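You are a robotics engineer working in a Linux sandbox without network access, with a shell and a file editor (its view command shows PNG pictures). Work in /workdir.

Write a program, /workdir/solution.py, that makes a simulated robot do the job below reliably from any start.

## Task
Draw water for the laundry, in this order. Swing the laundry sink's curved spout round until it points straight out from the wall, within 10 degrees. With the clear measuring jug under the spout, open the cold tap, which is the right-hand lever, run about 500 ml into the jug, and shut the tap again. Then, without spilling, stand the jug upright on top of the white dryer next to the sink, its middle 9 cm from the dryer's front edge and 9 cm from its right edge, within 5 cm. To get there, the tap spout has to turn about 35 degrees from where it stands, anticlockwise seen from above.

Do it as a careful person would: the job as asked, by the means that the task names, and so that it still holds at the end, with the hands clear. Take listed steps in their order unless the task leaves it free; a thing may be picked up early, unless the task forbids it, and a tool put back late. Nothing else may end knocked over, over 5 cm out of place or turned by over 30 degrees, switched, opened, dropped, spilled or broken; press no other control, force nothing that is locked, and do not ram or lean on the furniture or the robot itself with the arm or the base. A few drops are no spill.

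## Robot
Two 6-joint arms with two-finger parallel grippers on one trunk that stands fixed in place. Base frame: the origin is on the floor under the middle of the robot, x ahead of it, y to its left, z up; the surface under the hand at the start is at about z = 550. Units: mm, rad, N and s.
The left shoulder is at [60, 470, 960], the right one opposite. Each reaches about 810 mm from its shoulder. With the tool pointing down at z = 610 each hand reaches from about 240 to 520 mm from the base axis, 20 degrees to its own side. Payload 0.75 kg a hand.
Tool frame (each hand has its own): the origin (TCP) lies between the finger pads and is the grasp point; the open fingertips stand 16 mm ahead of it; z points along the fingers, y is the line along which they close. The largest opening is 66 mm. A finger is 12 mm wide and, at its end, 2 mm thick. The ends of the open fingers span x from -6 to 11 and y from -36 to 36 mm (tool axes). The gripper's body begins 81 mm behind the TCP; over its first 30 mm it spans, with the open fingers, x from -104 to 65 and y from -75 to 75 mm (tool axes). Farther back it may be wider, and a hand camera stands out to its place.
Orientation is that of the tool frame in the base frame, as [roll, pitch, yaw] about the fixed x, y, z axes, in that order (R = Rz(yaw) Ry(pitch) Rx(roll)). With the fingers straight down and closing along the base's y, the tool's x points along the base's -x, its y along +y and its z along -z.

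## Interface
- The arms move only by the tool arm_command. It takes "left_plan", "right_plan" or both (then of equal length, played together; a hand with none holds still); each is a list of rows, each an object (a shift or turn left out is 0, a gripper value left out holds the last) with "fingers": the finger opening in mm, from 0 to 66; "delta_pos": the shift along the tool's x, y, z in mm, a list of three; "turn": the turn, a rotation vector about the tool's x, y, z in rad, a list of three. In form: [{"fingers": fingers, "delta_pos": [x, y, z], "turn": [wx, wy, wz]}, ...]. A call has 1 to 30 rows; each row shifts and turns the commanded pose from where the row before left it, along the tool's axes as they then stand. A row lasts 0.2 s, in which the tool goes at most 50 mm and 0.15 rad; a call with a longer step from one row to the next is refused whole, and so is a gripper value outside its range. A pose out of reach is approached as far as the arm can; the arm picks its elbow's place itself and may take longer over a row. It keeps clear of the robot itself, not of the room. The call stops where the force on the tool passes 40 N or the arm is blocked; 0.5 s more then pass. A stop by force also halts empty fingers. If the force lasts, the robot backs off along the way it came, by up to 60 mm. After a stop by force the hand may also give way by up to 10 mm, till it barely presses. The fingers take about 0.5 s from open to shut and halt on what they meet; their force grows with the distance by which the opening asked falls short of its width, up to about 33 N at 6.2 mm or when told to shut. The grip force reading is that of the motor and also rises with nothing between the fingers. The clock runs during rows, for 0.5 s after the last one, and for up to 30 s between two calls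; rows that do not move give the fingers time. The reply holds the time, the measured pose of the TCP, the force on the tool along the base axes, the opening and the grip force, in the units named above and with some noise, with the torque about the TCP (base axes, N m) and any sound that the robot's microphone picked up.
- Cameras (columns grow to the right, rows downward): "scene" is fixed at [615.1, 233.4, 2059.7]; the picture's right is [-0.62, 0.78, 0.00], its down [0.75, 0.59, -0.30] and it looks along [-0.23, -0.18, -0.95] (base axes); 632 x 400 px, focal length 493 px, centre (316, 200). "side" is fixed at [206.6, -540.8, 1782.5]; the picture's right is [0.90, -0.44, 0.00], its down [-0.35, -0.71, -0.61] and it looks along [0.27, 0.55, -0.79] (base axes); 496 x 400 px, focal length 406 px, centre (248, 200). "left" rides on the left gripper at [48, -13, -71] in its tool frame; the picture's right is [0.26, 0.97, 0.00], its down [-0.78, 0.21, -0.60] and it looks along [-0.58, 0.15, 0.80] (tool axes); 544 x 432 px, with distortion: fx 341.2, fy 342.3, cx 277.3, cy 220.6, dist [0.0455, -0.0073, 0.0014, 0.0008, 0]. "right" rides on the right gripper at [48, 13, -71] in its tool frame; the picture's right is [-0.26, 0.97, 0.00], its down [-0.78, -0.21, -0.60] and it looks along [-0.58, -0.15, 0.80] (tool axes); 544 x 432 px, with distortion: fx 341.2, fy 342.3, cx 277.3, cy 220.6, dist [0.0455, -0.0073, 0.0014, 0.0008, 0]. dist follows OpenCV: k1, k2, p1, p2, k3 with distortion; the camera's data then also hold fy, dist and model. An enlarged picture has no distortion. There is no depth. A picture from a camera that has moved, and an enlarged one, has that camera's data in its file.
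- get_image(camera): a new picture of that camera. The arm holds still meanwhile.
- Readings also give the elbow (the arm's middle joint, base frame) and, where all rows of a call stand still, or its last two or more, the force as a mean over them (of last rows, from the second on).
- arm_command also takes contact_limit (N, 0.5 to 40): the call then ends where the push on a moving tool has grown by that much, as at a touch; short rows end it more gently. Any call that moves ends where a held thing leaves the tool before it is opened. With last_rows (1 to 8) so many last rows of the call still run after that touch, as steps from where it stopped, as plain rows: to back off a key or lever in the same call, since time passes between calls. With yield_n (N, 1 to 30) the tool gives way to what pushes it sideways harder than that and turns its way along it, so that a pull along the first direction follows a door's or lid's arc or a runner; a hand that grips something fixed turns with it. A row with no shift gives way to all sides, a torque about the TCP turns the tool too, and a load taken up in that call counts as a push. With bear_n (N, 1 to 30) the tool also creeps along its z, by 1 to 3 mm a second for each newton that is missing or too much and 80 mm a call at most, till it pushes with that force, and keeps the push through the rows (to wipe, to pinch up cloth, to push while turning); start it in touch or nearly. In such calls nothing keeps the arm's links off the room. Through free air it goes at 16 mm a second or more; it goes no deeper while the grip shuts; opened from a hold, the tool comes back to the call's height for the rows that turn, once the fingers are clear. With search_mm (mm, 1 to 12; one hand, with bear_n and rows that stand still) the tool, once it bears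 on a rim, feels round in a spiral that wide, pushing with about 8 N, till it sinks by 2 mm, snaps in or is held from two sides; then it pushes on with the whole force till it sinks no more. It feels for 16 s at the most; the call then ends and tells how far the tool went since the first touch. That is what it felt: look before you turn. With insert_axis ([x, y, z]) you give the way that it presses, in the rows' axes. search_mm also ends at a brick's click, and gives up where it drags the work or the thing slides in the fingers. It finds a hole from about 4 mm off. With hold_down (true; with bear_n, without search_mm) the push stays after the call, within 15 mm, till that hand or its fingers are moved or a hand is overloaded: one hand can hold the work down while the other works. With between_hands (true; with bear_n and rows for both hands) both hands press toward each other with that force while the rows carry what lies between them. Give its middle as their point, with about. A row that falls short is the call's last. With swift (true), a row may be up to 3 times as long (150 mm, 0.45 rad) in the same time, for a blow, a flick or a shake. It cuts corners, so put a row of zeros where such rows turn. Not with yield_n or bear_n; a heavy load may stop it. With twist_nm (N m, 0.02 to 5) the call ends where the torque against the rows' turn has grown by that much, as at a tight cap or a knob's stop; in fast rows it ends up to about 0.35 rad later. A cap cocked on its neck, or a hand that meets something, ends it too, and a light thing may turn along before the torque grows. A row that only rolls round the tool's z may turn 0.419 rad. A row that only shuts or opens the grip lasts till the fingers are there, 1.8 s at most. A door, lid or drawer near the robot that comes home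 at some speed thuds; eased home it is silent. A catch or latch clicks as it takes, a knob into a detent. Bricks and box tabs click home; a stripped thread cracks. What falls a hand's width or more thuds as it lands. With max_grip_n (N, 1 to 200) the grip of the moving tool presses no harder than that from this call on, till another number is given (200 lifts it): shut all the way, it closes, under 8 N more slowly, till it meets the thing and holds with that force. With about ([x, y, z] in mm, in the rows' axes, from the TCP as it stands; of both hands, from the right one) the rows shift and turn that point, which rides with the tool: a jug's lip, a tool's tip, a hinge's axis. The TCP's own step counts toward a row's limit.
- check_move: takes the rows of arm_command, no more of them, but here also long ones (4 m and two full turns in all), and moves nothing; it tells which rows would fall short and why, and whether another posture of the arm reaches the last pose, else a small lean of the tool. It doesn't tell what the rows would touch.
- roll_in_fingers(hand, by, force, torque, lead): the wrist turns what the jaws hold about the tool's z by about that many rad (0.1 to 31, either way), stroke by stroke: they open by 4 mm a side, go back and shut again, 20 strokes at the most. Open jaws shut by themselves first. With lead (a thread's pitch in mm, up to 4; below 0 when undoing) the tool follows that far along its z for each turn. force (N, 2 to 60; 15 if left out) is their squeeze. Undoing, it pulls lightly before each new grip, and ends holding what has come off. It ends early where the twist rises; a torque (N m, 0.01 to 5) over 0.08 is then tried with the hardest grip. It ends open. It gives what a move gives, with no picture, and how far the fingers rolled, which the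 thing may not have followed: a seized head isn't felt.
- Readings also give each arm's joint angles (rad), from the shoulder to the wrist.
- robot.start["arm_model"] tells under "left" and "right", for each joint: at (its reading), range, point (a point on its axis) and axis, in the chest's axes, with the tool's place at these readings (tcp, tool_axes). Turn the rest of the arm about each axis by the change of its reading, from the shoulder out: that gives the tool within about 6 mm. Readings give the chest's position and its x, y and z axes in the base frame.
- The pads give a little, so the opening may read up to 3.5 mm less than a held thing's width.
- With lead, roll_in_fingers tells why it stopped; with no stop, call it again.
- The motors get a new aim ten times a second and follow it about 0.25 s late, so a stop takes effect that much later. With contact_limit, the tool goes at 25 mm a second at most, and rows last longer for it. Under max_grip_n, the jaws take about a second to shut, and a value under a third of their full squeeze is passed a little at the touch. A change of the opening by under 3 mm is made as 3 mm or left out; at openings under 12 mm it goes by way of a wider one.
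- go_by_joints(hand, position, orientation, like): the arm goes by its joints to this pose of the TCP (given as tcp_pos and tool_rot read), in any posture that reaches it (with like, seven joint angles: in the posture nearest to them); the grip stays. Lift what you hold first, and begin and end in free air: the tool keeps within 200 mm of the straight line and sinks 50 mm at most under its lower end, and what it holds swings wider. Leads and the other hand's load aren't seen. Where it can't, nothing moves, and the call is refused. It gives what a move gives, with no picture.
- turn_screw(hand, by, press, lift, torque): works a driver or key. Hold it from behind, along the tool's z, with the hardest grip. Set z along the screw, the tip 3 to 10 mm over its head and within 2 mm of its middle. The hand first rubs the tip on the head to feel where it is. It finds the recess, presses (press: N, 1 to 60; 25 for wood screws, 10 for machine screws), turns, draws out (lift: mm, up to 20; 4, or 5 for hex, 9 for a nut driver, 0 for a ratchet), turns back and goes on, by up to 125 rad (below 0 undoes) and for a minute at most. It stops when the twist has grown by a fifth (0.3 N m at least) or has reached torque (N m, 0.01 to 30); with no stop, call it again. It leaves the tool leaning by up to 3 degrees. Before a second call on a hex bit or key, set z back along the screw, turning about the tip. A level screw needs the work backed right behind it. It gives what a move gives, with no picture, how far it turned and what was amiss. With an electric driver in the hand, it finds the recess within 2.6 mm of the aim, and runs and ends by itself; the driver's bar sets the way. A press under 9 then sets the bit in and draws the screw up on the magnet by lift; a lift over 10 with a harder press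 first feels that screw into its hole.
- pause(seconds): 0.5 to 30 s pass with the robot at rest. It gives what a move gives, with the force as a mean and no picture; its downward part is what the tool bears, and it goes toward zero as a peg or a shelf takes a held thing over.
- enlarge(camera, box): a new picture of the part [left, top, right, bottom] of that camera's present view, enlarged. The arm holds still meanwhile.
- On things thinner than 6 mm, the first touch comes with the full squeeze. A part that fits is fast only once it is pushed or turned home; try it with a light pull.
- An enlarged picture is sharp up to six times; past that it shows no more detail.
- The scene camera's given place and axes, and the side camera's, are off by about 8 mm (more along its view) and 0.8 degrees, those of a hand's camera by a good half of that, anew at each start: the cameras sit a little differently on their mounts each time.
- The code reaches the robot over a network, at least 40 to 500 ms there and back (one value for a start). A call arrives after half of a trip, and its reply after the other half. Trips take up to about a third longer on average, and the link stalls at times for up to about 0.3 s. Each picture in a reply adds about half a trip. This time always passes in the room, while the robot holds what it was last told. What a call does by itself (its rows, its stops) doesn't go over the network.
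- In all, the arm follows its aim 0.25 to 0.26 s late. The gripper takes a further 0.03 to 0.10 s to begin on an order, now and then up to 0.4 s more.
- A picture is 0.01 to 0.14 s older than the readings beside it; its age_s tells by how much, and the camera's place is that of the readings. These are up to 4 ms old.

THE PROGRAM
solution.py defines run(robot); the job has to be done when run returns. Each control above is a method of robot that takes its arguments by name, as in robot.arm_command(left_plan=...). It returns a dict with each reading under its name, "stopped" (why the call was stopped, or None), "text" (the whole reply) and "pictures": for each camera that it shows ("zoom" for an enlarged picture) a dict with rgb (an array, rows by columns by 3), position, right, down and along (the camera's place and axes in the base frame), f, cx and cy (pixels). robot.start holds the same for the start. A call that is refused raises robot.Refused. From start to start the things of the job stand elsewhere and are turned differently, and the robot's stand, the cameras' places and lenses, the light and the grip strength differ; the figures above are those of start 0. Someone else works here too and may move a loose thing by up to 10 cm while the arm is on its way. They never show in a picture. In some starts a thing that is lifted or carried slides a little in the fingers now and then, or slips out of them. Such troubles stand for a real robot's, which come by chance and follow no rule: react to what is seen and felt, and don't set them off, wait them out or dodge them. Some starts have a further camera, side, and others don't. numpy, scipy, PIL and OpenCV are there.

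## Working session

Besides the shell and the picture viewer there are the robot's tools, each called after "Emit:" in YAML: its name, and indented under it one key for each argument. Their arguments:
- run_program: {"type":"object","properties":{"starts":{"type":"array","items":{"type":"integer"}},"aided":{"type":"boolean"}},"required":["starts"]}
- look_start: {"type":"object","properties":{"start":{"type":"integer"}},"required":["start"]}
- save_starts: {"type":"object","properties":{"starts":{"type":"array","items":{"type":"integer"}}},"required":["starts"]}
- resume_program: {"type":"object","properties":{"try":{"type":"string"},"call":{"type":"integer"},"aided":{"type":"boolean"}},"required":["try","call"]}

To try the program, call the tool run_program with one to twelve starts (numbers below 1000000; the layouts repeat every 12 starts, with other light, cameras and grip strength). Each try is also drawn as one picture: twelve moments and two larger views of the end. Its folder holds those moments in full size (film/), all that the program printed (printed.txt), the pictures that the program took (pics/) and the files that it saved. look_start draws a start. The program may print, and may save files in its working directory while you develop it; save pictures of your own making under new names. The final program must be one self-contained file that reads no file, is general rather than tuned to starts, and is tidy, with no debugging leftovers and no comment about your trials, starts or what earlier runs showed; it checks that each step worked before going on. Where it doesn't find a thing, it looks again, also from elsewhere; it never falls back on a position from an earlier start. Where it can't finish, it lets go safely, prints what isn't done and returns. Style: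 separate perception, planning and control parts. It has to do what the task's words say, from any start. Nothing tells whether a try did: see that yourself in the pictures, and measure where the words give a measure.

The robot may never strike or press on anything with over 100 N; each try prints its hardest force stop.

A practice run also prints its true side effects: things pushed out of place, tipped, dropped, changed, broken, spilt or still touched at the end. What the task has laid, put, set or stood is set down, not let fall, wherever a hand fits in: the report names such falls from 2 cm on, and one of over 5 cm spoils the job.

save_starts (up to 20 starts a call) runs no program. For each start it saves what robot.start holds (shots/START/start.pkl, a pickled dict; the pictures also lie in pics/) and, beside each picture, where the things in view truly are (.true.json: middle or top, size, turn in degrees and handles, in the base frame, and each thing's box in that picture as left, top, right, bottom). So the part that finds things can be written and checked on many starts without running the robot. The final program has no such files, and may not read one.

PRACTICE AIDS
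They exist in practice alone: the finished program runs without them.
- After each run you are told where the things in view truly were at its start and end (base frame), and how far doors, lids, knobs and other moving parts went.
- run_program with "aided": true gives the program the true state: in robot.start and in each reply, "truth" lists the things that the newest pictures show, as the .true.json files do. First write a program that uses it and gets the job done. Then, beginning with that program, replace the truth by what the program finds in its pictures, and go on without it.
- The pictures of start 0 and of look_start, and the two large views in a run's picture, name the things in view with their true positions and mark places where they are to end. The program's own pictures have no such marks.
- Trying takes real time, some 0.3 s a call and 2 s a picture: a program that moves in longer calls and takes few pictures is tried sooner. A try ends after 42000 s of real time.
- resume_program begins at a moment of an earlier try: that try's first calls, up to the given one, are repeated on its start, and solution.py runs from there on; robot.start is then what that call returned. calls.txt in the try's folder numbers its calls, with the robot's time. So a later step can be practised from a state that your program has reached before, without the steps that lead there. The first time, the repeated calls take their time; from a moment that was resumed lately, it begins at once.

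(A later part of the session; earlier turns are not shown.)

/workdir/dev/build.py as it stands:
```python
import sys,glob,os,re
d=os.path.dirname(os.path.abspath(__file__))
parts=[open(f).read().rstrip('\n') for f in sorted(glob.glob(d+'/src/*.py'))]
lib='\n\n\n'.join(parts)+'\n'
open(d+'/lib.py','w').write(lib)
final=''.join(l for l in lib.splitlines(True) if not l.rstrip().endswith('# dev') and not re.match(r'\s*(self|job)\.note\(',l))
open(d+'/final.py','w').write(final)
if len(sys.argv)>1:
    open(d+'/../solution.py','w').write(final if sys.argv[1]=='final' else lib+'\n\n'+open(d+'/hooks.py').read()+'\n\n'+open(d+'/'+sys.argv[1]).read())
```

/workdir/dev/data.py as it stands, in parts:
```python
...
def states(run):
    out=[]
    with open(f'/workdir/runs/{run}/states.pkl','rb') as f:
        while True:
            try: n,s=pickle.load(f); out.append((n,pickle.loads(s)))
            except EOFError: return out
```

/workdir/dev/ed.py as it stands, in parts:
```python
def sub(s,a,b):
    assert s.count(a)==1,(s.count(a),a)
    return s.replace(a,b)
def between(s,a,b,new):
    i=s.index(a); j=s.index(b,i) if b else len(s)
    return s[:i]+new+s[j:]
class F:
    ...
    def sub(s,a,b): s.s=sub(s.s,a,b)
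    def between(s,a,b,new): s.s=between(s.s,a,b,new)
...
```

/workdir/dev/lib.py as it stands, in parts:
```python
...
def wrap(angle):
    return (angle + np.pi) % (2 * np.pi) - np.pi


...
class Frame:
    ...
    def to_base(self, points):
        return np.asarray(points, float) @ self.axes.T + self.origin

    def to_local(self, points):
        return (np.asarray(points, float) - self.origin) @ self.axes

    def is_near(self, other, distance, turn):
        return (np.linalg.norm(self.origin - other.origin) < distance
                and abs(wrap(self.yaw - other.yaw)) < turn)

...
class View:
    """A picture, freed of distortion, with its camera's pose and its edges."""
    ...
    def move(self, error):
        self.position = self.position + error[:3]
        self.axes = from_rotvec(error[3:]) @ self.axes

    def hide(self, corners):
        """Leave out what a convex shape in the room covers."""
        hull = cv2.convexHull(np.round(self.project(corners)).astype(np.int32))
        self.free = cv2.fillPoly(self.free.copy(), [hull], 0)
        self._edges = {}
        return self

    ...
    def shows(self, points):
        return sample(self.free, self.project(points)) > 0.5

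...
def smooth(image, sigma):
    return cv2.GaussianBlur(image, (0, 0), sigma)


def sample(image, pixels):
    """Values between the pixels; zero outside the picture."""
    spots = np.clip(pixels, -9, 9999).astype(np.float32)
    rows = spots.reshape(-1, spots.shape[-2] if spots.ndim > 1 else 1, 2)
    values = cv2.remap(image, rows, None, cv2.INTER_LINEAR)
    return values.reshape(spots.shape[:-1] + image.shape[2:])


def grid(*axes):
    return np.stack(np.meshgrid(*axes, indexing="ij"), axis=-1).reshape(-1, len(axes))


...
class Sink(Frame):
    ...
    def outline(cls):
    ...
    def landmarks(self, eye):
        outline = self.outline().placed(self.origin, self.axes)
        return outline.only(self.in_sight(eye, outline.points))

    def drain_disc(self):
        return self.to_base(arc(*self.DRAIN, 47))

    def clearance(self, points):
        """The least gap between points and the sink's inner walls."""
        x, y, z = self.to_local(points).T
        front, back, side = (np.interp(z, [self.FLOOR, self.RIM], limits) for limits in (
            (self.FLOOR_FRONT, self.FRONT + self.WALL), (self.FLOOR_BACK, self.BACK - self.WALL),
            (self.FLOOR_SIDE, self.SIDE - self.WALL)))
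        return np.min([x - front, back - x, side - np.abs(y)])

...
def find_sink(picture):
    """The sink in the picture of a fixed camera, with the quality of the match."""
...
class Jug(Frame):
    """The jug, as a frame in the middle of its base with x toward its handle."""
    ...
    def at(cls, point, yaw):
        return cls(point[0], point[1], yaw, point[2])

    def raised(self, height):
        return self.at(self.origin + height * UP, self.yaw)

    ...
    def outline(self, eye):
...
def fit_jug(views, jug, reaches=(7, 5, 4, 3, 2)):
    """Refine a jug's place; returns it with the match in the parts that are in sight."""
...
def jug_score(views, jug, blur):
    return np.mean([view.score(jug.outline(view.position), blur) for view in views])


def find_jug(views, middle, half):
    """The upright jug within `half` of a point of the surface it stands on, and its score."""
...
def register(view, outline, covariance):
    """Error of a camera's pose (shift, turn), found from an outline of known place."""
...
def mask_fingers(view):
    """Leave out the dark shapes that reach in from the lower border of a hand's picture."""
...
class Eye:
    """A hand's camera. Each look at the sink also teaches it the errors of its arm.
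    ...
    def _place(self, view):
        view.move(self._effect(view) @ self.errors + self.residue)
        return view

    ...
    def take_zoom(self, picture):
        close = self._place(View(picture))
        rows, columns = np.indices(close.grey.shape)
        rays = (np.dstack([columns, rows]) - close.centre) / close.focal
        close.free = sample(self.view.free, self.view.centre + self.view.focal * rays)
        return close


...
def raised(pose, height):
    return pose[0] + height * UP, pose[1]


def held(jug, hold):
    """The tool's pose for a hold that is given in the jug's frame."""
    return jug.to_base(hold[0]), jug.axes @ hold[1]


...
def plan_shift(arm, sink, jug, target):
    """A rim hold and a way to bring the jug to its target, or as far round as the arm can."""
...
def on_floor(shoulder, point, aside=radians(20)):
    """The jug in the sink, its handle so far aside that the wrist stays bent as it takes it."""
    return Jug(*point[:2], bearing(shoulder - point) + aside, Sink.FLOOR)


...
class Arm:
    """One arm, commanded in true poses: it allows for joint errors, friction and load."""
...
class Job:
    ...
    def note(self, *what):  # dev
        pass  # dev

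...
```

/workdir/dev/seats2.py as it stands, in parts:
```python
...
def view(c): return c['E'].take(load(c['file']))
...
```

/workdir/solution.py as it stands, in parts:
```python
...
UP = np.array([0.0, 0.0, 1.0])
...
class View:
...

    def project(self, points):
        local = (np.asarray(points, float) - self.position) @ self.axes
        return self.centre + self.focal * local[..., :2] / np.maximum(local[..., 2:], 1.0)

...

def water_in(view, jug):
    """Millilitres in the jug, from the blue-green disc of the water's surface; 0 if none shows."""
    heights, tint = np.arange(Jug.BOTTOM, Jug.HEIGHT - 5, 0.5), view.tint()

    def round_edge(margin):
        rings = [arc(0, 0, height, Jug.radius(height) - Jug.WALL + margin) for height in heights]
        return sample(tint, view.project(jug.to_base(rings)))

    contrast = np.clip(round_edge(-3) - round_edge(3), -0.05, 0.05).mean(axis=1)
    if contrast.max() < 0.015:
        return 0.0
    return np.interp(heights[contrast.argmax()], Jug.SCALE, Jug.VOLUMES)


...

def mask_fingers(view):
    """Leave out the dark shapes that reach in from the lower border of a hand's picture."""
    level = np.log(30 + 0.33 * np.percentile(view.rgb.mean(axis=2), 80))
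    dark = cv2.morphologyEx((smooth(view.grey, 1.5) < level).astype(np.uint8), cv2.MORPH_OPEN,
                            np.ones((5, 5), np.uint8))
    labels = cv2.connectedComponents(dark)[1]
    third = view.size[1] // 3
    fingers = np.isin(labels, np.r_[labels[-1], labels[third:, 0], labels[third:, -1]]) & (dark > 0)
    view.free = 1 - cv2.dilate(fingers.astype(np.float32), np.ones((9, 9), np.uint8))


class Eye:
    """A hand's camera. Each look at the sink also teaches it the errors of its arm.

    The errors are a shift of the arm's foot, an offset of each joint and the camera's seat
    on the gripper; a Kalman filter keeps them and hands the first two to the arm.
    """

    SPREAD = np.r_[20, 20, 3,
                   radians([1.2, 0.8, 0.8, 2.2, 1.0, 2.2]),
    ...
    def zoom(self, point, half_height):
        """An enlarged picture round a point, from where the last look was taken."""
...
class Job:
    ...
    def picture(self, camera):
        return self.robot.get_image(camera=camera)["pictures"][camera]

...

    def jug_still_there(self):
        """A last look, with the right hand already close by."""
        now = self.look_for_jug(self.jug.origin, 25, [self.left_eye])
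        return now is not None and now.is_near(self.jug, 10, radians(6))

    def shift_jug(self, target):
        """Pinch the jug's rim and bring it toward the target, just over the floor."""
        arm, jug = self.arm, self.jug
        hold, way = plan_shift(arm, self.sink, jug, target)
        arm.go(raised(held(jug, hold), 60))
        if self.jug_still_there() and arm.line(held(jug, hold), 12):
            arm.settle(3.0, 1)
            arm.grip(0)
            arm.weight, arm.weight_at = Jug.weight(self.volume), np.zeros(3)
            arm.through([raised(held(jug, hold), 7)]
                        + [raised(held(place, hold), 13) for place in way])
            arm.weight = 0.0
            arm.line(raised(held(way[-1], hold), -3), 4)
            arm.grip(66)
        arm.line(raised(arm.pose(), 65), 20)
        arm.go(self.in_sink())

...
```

```bash
cd /workdir/dev && cat > t50.py <<'E'
"collect the left camera's last looks of earlier dev runs: (run, call, picture, placed camera, free, jug, sink)"
import sys,glob,pickle,json,os,re
from PIL import Image
from lib import *
def load(f):
    out=[]
    with open(f,'rb') as h:
        while True:
            try: out.append(pickle.load(h))
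            except EOFError: return out
def pic(run,meta,cam):
    for j in sorted(glob.glob(f'{run}/pics/*_{cam}.json')):
        m=json.load(open(j))
        if abs(m['cx']-meta['cx'])<.11 and abs(m['f']-meta['f'])<.11 and abs(m.get('age_s',0)-meta.get('age_s',0))<1.1e-3 and np.allclose(m['position'],meta['position'],atol=.11):
            return dict(meta,rgb=np.array(Image.open(j[:-5]+'.png').convert('RGB')))
class R: pass
cases=[]
for run in sorted(glob.glob('../runs/04[1-5]_*')):
    log=load(run+'/log.pkl'); states=dict(load(run+'/states.pkl')); r=R(); r.start=log[0][4]
    for n,tag,name,k,q in log:
        if name=='enlarge' and k['camera']=='left' and n in states and log[n-1][2] in('go_by_joints','arm_command'):
            if not re.search(rf'#{n} jug ',open(run+'/notes.txt').read()): continue
            s=pickle.loads(states[n]); F=lambda v,c:c(v[2][0],v[2][1],v[3],v[2][2])
            A=Arm(r,'left'); A.__dict__.update(s['left']); E=Eye(r,A); E.__dict__.update(s['left_eye'])
            full=[l for l in log[:n] if l[2]=='get_image' and l[3]['camera']=='left'][-1]
            p0=pic(run,full[4]['pictures']['left'],'left'); p=pic(run,q['pictures']['zoom'],'zoom')
            if p is None or p0 is None: print('missing',run,n); continue
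            E.view=View(p0); mask_fingers(E.view); v=E.take_zoom(p)
            cases.append((run[8:],n,v,F(s['job']['jug'],Jug),F(s['job']['sink'],Sink)))
# the try in which the hand hid the jug
run='../runs/046_start205'
def P(n):
    return dict(json.load(open(f'{run}/pics/{n}.json')),rgb=np.array(Image.open(f'{run}/pics/{n}.png').convert('RGB')))
sink,_=find_sink(P('003_scene')); full=View(P('027_left')); mask_fingers(full)
err,_,m=register(full,sink.landmarks(full.position),np.diag(np.r_[[15]*3,radians([2]*3)]**2)); print('match',m,err)
def Z(n):
    c=View(P(n)); c.move(err); rows,cols=np.indices(c.grey.shape)
    c.free=sample(full.free,full.centre+full.focal*(np.dstack([cols,rows])-c.centre)/c.focal); return c
for before,last in (('034','037'),('054','057'),('066','068'),('077','079'),('088','091'),('100','102')):
    v=Z(before+'_zoom').hide(sink.drain_disc()); j,sc=find_jug([v],sink.to_base([-190,30,551]),90)
    print(before,j.origin,np.degrees(j.yaw),sc); cases.append(('046_start205',int(last),Z(last+'_zoom'),j,sink))
pickle.dump(cases,open('/tmp/last.pkl','wb')); print(len(cases))
E
time python3 t50.py
```

```text
match 0.5815429149320707 [ 5.82002596e+00  1.03976606e+01 -1.87871909e+00  5.30903650e-03
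  1.72275891e-02 -4.59003567e-03]
034 [ 585.72581018 -214.31215068  551.        ] 0.8544617399135582 0.660896946711828
054 [ 605.35633639 -207.56389996  551.        ] -93.16203780048244 0.683159990431439
066 [ 633.99080872 -125.3310771   551.        ] -89.52634068989643 0.7038210319407601
077 [ 634.20798128 -125.19512136  551.        ] -89.6053767737678 0.6877140728168105
088 [ 634.14715876 -125.69612784  551.        ] -89.59137910566885 0.6878206087653012
100 [ 634.23764549 -125.70777471  551.        ] -89.52632655560724 0.6905901037438111
103
real	0m10.588s
user	0m8.723s
sys	0m1.067s
```

```bash
cd /workdir/dev && cat > t51.py <<'E'
import pickle,copy
from lib import *
cases=pickle.load(open('/tmp/last.pkl','rb'))
def dark(view):
    level = np.log(30 + 0.33 * np.percentile(view.rgb.mean(axis=2), 80))
    return cv2.morphologyEx((smooth(view.grey, 1.5) < level).astype(np.uint8), cv2.MORPH_OPEN,np.ones((5, 5), np.uint8))
rng=np.random.default_rng(0)
def test(v,j):
    same,match=fit_jug([v],j); return same,match,jug_score([v],same,0.)
for run,n,v,j,sink in cases:
    v.hide(sink.drain_disc()); old,so=find_jug([v],j.origin,25); ok=so>.27 and old.is_near(j,10,radians(6))
    v.free=v.free*(1-cv2.dilate(dark(v).astype(np.float32),np.ones((9,9),np.uint8))); v._edges={}
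    share=v.shows(j.outline(v.position).points).mean()
    best,sb=find_jug([v],j.origin,25); same,match,ss=test(v,j)
    neg=[]
    for d,t in((13,0),(20,0),(40,0),(70,0),(0,10),(0,25),(0,90)):
        a=rng.uniform(0,6.28); k=Jug(j.origin[0]+d*np.cos(a),j.origin[1]+d*np.sin(a),j.yaw+radians(t)*rng.choice([-1,1]),j.origin[2])
        s2,m2,c2=test(v,k); neg.append(f'{m2:.2f}/{c2/sb:.2f}' if s2.is_near(k,10,radians(6)) else '   far   ')
    print(f'{run} {n:3d} old {int(ok)} {so:.2f} d{np.linalg.norm(old.origin-j.origin):3.0f} y{np.degrees(wrap(old.yaw-j.yaw)):4.0f} | share {share:.2f} match {match:.2f}/{ss/sb:.2f} d{np.linalg.norm(same.origin-j.origin):3.0f} y{np.degrees(wrap(same.yaw-j.yaw)):3.0f} |',*neg)
E
time python3 t51.py > /tmp/o51.txt; (sort -k10,10n -t' ' /tmp/o51.txt >/dev/null); awk '{print}' /tmp/o51.txt | sed 's/_start/:/' | awk 'NR%3==0 || /old 0/ || /share 0\.[0-7]/'
```

```text
041:120 134 old 1 0.63 d  1 y   1 | share 0.87 match 0.73/1.00 d  1 y  1 | 0.22/0.27 0.14/0.12 -0.02/-0.07 -0.02/-0.08    far    0.41/0.54 0.48/0.70
041:121  48 old 1 0.62 d  0 y   1 | share 0.92 match 0.69/1.00 d  0 y  1 | 0.15/0.18 0.26/0.32 0.05/0.01 0.12/0.12 0.48/0.71 0.44/0.60 0.49/0.66
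041:122  32 old 1 0.53 d  1 y  -0 | share 0.88 match 0.62/1.00 d  1 y -0 | 0.41/0.62 0.09/0.11 0.15/0.17    far    0.37/0.56 0.31/0.46 0.32/0.49
041:122 159 old 1 0.60 d  0 y   0 | share 0.97 match 0.62/1.00 d  0 y  0 | 0.23/0.32 0.05/0.01 0.12/0.16 0.06/0.04    far    0.40/0.57 0.30/0.43
041:123  47 old 1 0.63 d  0 y   0 | share 0.79 match 0.76/1.00 d  1 y  0 | 0.24/0.26 0.19/0.20 0.06/0.03 -0.01/-0.04 0.59/0.72 0.53/0.64    far   
041:123  69 old 1 0.74 d  1 y  -0 | share 0.96 match 0.77/1.00 d  1 y -0 | 0.38/0.45 0.31/0.37 0.10/0.08 -0.03/-0.08    far    0.48/0.59 0.51/0.65
041:124  55 old 1 0.69 d  2 y  -1 | share 0.96 match 0.72/1.00 d  1 y -1 | 0.32/0.39 0.32/0.40 0.09/0.09 -0.04/-0.08    far    0.46/0.59 0.44/0.56
041:125  55 old 1 0.61 d  1 y  -0 | share 0.96 match 0.64/1.00 d  1 y -0 |    far    0.04/0.02 0.03/-0.01 0.10/0.10    far    0.39/0.58 0.42/0.63
041:126  55 old 1 0.71 d  0 y   1 | share 0.97 match 0.73/1.00 d  1 y  1 | 0.38/0.48 0.16/0.17 0.03/-0.01 -0.02/-0.05    far    0.42/0.55 0.43/0.52
041:127  55 old 1 0.69 d  0 y   0 | share 0.97 match 0.72/1.00 d  0 y  0 | 0.23/0.27 0.16/0.17 0.18/0.23 0.02/-0.03    far    0.41/0.53 0.39/0.49
041:128  55 old 1 0.55 d  0 y   0 | share 0.96 match 0.58/1.00 d  0 y  0 | 0.29/0.47 0.12/0.16 0.07/0.06 0.02/-0.01    far    0.32/0.50 0.31/0.48
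041:129  54 old 1 0.60 d  1 y   0 | share 0.97 match 0.62/1.00 d  1 y  0 | 0.34/0.51    far    0.04/0.00 0.02/-0.03 0.42/0.65 0.36/0.54 0.37/0.57
041:130  50 old 1 0.40 d  2 y   0 | share 0.75 match 0.57/1.00 d  2 y  0 | 0.15/0.21 0.09/0.12 0.15/0.24 0.06/0.06 0.35/0.55 0.29/0.52 0.36/0.62
041:130 138 old 0 0.55 d  2 y   8 | share 0.97 match 0.38/0.60 d  2 y  1 | 0.16/0.22    far    0.05/-0.01 0.10/0.12 0.57/1.00 0.47/0.77 0.36/0.56
041:131  32 old 1 0.57 d  0 y   0 | share 0.90 match 0.66/1.00 d  0 y  0 | 0.33/0.43 0.20/0.25 0.11/0.11 0.06/0.04 0.52/0.74 0.47/0.66 0.43/0.53
041:131 160 old 1 0.64 d  0 y   0 | share 0.96 match 0.66/1.00 d  0 y  0 | 0.20/0.24    far    0.03/-0.01 0.12/0.07    far    0.44/0.60 0.42/0.62
042:106 115 old 1 0.53 d  0 y   0 | share 0.95 match 0.54/1.00 d  0 y  0 |    far    0.28/0.48 0.04/0.01 0.03/-0.00    far    0.33/0.55 0.33/0.60
042:111  71 old 1 0.73 d  1 y   1 | share 0.96 match 0.75/1.00 d  0 y  1 | 0.25/0.27 0.22/0.25 0.12/0.10 0.04/0.01 0.68/0.89 0.45/0.56 0.50/0.64
042:13  48 old 1 0.57 d  1 y   0 | share 0.92 match 0.64/1.00 d  1 y  0 | 0.25/0.34 0.26/0.35 -0.00/-0.06 0.05/0.03 0.45/0.68 0.43/0.65 0.37/0.56
042:130  34 old 0 0.18 d 24 y   2 | share 0.91 match 0.04/0.09 d  2 y  2 | 0.05/0.11 0.01/-0.09 0.05/0.11 0.13/0.44 -0.01/-0.20 0.00/-0.13 0.02/-0.01
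042:130 131 old 1 0.57 d  1 y  -0 | share 0.96 match 0.59/1.00 d  1 y -0 | 0.16/0.21    far    0.10/0.08 0.01/-0.04 0.38/0.58 0.34/0.52 0.29/0.44
043:106  32 old 0 0.16 d 21 y  24 | share 0.91 match 0.15/0.62 d  5 y -3 | 0.11/0.42 0.07/0.19 0.09/0.27 0.00/-0.11 0.15/0.66 0.14/0.61 0.05/0.13
043:106  64 old 1 0.52 d  1 y  -1 | share 0.96 match 0.56/1.00 d  1 y -1 | 0.16/0.22 0.16/0.23 0.04/0.02 0.05/0.03    far    0.25/0.40 0.36/0.62
043:111  32 old 1 0.67 d  1 y   1 | share 0.89 match 0.76/1.00 d  1 y  1 | 0.18/0.19 0.23/0.25 0.21/0.22 0.00/-0.05 0.54/0.68 0.47/0.57 0.47/0.54
043:111  48 old 1 0.63 d  1 y   1 | share 0.79 match 0.76/0.99 d  1 y  2 | 0.42/0.50 0.20/0.24 0.05/0.02 0.23/0.25 0.65/0.85 0.52/0.62 0.51/0.49
043:111 138 old 1 0.70 d  1 y   1 | share 0.96 match 0.72/1.00 d  1 y  1 | 0.25/0.29 0.04/-0.01 0.04/-0.02 0.14/0.12 0.62/0.83 0.44/0.56 0.40/0.50
043:13  71 old 1 0.64 d  0 y   1 | share 0.96 match 0.67/1.00 d  0 y  1 |    far       far    0.07/0.05 0.01/-0.03    far    0.36/0.50 0.41/0.59
044:106  32 old 0 0.10 d 27 y  32 | share 0.92 match 0.02/-0.15 d  3 y -3 | 0.03/-0.01 0.05/0.19 0.05/0.15 0.15/0.93 0.03/0.03 -0.00/-0.26 0.03/-0.01
044:106  42 old 1 0.38 d  1 y  -0 | share 0.81 match 0.49/1.00 d  1 y -0 | 0.31/0.54 0.08/0.09 0.04/0.02 0.01/-0.04 0.35/0.62 0.38/0.65 0.35/0.62
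044:106  57 old 1 0.41 d  2 y   0 | share 0.79 match 0.52/1.00 d  1 y  0 | 0.16/0.28 0.14/0.23 0.20/0.32 0.04/0.04 0.40/0.71 0.33/0.52 0.33/0.58
044:106 144 old 1 0.51 d  1 y  -0 | share 0.94 match 0.53/1.00 d  1 y -0 |    far    0.08/0.09 0.11/0.15 0.08/0.09    far    0.28/0.47 0.33/0.60
044:13  70 old 1 0.64 d  1 y   0 | share 0.97 match 0.66/1.00 d  1 y  1 | 0.16/0.18 0.09/0.10 0.10/0.10 0.01/-0.04    far    0.36/0.50 0.41/0.61
045:13  48 old 1 0.58 d  1 y   0 | share 0.92 match 0.65/1.00 d  1 y  0 | 0.18/0.21 0.20/0.26 0.05/0.03 0.14/0.17 0.45/0.67 0.43/0.64 0.37/0.55
045:13 185 old 1 0.40 d  3 y   0 | share 0.77 match 0.51/0.90 d  0 y -0 | 0.26/0.39 0.10/0.13 0.09/0.10 0.06/0.05 0.42/0.72 0.41/0.68 0.33/0.61
045:13 291 old 1 0.38 d  2 y   1 | share 0.76 match 0.54/1.00 d  1 y  1 | 0.28/0.46 0.09/0.10 0.03/-0.02 0.04/0.01 0.37/0.65 0.35/0.61 0.32/0.60
045:13 369 old 1 0.55 d  0 y  -1 | share 0.96 match 0.59/1.00 d  0 y  0 | 0.19/0.26 0.06/0.05 0.04/0.01 0.06/0.04    far    0.35/0.52 0.29/0.43
045:13 474 old 1 0.51 d  1 y  -0 | share 0.84 match 0.60/1.00 d  1 y -0 | 0.22/0.31 0.22/0.30 0.12/0.12 0.03/-0.00 0.34/0.52 0.36/0.49 0.38/0.62
045:21  54 old 1 0.70 d  1 y   1 | share 0.97 match 0.72/1.00 d  1 y  1 | 0.23/0.25 0.27/0.31 0.23/0.29 0.11/0.07    far    0.41/0.52 0.41/0.51
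046:205  57 old 0 0.10 d 26 y  69 | share 0.92 match 0.01/-0.19 d  4 y -3 | 0.06/0.21 0.07/0.23 -0.02/-0.50 -0.02/-0.36 0.04/0.04 0.01/-0.23 -0.08/-1.05
046:205  68 old 0 0.44 d  1 y  49 | share 0.59 match 0.71/1.01 d  0 y  1 | 0.21/0.24 0.12/0.10 0.12/0.15 0.04/0.02 0.66/0.93 0.58/0.78 0.48/0.87
046:205  79 old 0 0.43 d  1 y  50 | share 0.59 match 0.71/1.00 d  0 y  1 | 0.21/0.24 0.09/0.08    far       far    0.59/0.86 0.56/0.75 0.49/0.90
046:205  91 old 0 0.44 d  1 y  49 | share 0.59 match 0.70/1.00 d  0 y  2 | 0.32/0.43 0.33/0.39 0.22/0.23 0.18/0.15 0.65/0.91 0.56/0.76 0.47/0.86
046:205 102 old 0 0.43 d  1 y  49 | share 0.59 match 0.69/0.98 d  0 y -1 | 0.39/0.47 0.11/0.10    far    0.01/-0.02 0.65/0.90 0.43/0.65 0.48/0.86
real	1m42.897s
user	1m42.286s
sys	0m0.764s
```

```bash
cd /workdir/dev && python3 - <<'E'
from ed import *
with F('40') as f:
    f.between('def mask_fingers(view):','class Eye:','''def dark_shapes(view):
    """Where a picture is as dark as the robot's hands are, thin lines aside."""
    level = np.log(30 + 0.33 * np.percentile(view.rgb.mean(axis=2), 80))
    return cv2.morphologyEx((smooth(view.grey, 1.5) < level).astype(np.uint8), cv2.MORPH_OPEN,
                            np.ones((5, 5), np.uint8))


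def mask_fingers(view):
    """Leave out the dark shapes that reach in from the lower border of a hand's picture."""
    dark = dark_shapes(view)
    labels = cv2.connectedComponents(dark)[1]
    third = view.size[1] // 3
    view.leave_out(np.isin(labels, np.r_[labels[-1], labels[third:, 0], labels[third:, -1]]) * dark)


''')
with F('20') as f:
    f.sub('''    def project(self, points):''','''    def leave_out(self, mask):
        """Leave out these pixels, and a margin round them."""
        self.free = self.free * (1 - cv2.dilate(mask.astype(np.float32), np.ones((9, 9), np.uint8)))
        self._edges = {}
        return self

    def project(self, points):''')
with F('30') as f:
    f.sub('''def water_in(view, jug):''','''def is_unmoved(view, jug):
    """Whether the jug still stands in its place, going by the parts of it that are in sight."""
    found, score = find_jug([view], jug.origin, 25)
    same = fit_jug([view], jug)[0]
    now, match = fit_jug([view], same if jug_score([view], same, 0.0) > 0.8 * score else found)
    return match > 0.33 and now.is_near(jug, 10, radians(6))


def water_in(view, jug):''')
with F('60') as f:
    f.between('    def jug_still_there(self):','    def shift_jug(self, target):','''    def jug_still_there(self):
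        """A last look, with the right hand already close by, where it may hide some of the jug."""
        view = self.left_eye.zoom(self.jug.origin + 70 * UP, 125).hide(self.sink.drain_disc())
        self.note("last look")
        return is_unmoved(view.leave_out(dark_shapes(view)), self.jug)

''')
E
cd .. && python3 dev/build.py final && awk 'length>100' solution.py; diff dev/final_v2.py solution.py; cat dev/ed.py
```

```text
275a276,281
>     def leave_out(self, mask):
>         """Leave out these pixels, and a margin round them."""
>         self.free = self.free * (1 - cv2.dilate(mask.astype(np.float32), np.ones((9, 9), np.uint8)))
>         self._edges = {}
>         return self
> 
575a582,589
> def is_unmoved(view, jug):
>     """Whether the jug still stands in its place, going by the parts of it that are in sight."""
>     found, score = find_jug([view], jug.origin, 25)
>     same = fit_jug([view], jug)[0]
>     now, match = fit_jug([view], same if jug_score([view], same, 0.0) > 0.8 * score else found)
>     return match > 0.33 and now.is_near(jug, 10, radians(6))
> 
> 
787,788c801,802
< def mask_fingers(view):
<     """Leave out the dark shapes that reach in from the lower border of a hand's picture."""
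---
> def dark_shapes(view):
>     """Where a picture is as dark as the robot's hands are, thin lines aside."""
790c804
<     dark = cv2.morphologyEx((smooth(view.grey, 1.5) < level).astype(np.uint8), cv2.MORPH_OPEN,
---
>     return cv2.morphologyEx((smooth(view.grey, 1.5) < level).astype(np.uint8), cv2.MORPH_OPEN,
791a806,810
> 
> 
> def mask_fingers(view):
>     """Leave out the dark shapes that reach in from the lower border of a hand's picture."""
>     dark = dark_shapes(view)
794,795c813
<     fingers = np.isin(labels, np.r_[labels[-1], labels[third:, 0], labels[third:, -1]]) & (dark > 0)
<     view.free = 1 - cv2.dilate(fingers.astype(np.float32), np.ones((9, 9), np.uint8))
---
>     view.leave_out(np.isin(labels, np.r_[labels[-1], labels[third:, 0], labels[third:, -1]]) * dark)
1431,1433c1449,1451
<         """A last look, with the right hand already close by."""
<         now = self.look_for_jug(self.jug.origin, 25, [self.left_eye])
<         return now is not None and now.is_near(self.jug, 10, radians(6))
---
>         """A last look, with the right hand already close by, where it may hide some of the jug."""
>         view = self.left_eye.zoom(self.jug.origin + 70 * UP, 125).hide(self.sink.drain_disc())
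>         return is_unmoved(view.leave_out(dark_shapes(view)), self.jug)
def sub(s,a,b):
    assert s.count(a)==1,(s.count(a),a)
    return s.replace(a,b)
def between(s,a,b,new):
    i=s.index(a); j=s.index(b,i) if b else len(s)
    return s[:i]+new+s[j:]
class F:
    def __init__(s,n):
        import glob; s.p=glob.glob('/workdir/dev/src/'+n+'*')[0]
    def __enter__(s): s.s=open(s.p).read(); return s
    def sub(s,a,b): s.s=sub(s.s,a,b)
    def between(s,a,b,new): s.s=between(s.s,a,b,new)
    def __exit__(s,t,*a):
        if t is None: open(s.p,'w').write(s.s)
```

```bash
cd /workdir/dev && cat > t52.py <<'E'
"the new last look on recorded pictures, as they are and with more of the jug covered"
import pickle,copy
from lib import *
cases=pickle.load(open('/tmp/last.pkl','rb')); rng=np.random.default_rng(1)
no=[]; cov={.5:[0,0,0],.3:[0,0,0],.2:[0,0,0]}
for run,n,v,j,sink in cases:
    v.hide(sink.drain_disc()); v.leave_out(dark_shapes(v))
    if not is_unmoved(v,j): no.append((run,n)); continue
    if rng.random()<.5: continue
    px=v.project(j.outline(v.position).points); rows,cols=np.indices(v.grey.shape)
    for keep in cov:
        a=rng.uniform(0,6.28); d=np.array([np.cos(a),np.sin(a)]); w=copy.copy(v)
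        w.leave_out(cols*d[0]+rows*d[1]>np.quantile(px@d,keep))
        a=rng.uniform(0,6.28); m=rng.uniform(20,100)
        k=Jug(j.origin[0]+m*np.cos(a),j.origin[1]+m*np.sin(a),j.yaw,j.origin[2])
        cov[keep][0]+=1; cov[keep][1]+=is_unmoved(w,j); cov[keep][2]+=is_unmoved(w,k)
print('refused',no); print('share kept: [cases, unmoved accepted, moved accepted]',cov)
E
time python3 t52.py
cat > t53.py <<'E'
"how much of the jug the left camera has in sight while the right hand hovers for a rim hold"
import pickle,copy,glob
from lib import *
from t50 import load,pic,R
E
sed -i 's/^from t50.*//' t53.py; sed -n '/^import sys/,/^class R/p' t50.py >> t53.py; cat >> t53.py <<'E'
rng=np.random.default_rng(2)
for run in ('../runs/041_start120','../runs/041_start121','../runs/041_start129'):
    log=load(run+'/log.pkl'); states=dict(load(run+'/states.pkl')); r=R(); r.start=log[0][4]
    n=min(k for k in states if k>=29); s=pickle.loads(states[n]); F=lambda v,c:c(v[2][0],v[2][1],v[3],v[2][2])
    L=Arm(r,'left'); L.__dict__.update(s['left']); E=Eye(r,L); E.__dict__.update(s['left_eye']); A=Arm(r,'right'); A.__dict__.update(s['arm'])
    full=[l for l in log[:n] if l[2]=='get_image' and l[3]['camera']=='left'][-1]
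    v=View(pic(run,full[4]['pictures']['left'],'left')); mask_fingers(v); E._place(v); sink=F(s['job']['sink'],Sink); stream=s['job']['stream']
    v.hide(sink.drain_disc()); out=[]; noplan=[]
    while len(out)<70:
        a=rng.uniform(0,6.28); p=sink.to_base([-215+rng.uniform(-50,25)+rng.uniform(40,100)*np.cos(a),rng.uniform(-48,35)+rng.uniform(40,100)*np.sin(a),551])
        j=Jug.at(p,rng.uniform(0,6.28))
        if sink.clearance(j.outline(v.position).points)<3: continue
        try: hold,way=plan_shift(A,sink,j,on_floor(A.shoulder,stream))
        except Failure: noplan.append((sink.to_local(p)[:2].round(),round(np.degrees(j.yaw)))); continue
        P,X=raised(held(j,hold),60); w=copy.copy(v)
        w.hide(grid([-104,65],[-75,75],[-81,-150])@X.T+P)
        for side in(1,-1): w.hide(np.array([[-3,33,16],[10,36,16],[-26,33,-81],[24,33,-81],[-26,75,-81],[24,75,-81]])*[1,side,1]@X.T+P)
        out.append((w.shows(j.outline(v.position).points).mean(),*sink.to_local(p)[:2].round(),round(np.degrees(j.yaw))))
    out.sort(); print(run,'no plan',noplan,'\n lowest',np.round(out[:6],2).tolist(),'median',out[35][0])
E
time python3 t53.py
```

```text
refused [('041_start130', 138), ('042_start130', 34), ('043_start106', 32), ('044_start106', 32), ('046_start205', 57)]
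share kept: [cases, unmoved accepted, moved accepted] {0.5: [46, np.int64(45), np.int64(0)], 0.3: [46, np.int64(39), np.int64(1)], 0.2: [46, np.int64(34), np.int64(0)]}
../runs/041_start120 no plan [] 
 lowest [[0.31, -297.0, 27.0, 87.0], [0.33, -287.0, 58.0, 78.0], [0.4, -239.0, 75.0, 54.0], [0.46, -249.0, 58.0, 71.0], [0.49, -251.0, 33.0, 70.0], [0.55, -239.0, -112.0, -78.0]] median 0.8
../runs/041_start121 no plan [] 
 lowest [[0.29, -347.0, -12.0, 178.0], [0.42, -257.0, 88.0, 142.0], [0.48, -279.0, 74.0, 157.0], [0.53, -303.0, -22.0, 79.0], [0.57, -358.0, 2.0, 52.0], [0.65, -275.0, 47.0, -131.0]] median 0.8358974358974359
../runs/041_start129 no plan [] 
 lowest [[0.41, -305.0, 66.0, 178.0], [0.5, -287.0, 52.0, -117.0], [0.52, -264.0, 49.0, 150.0], [0.52, -249.0, 35.0, -128.0], [0.55, -303.0, 17.0, -156.0], [0.58, -305.0, 25.0, 130.0]] median 0.8307692307692308
real	2m41.017s
user	2m40.560s
sys	0m0.584s

real	0m12.931s
user	0m13.036s
sys	0m0.064s
```

```bash
cd /workdir && cp solution.py dev/final_v3.py && md5sum solution.py
```

```text
2e50369232716405a549761468478e4c  solution.py
```

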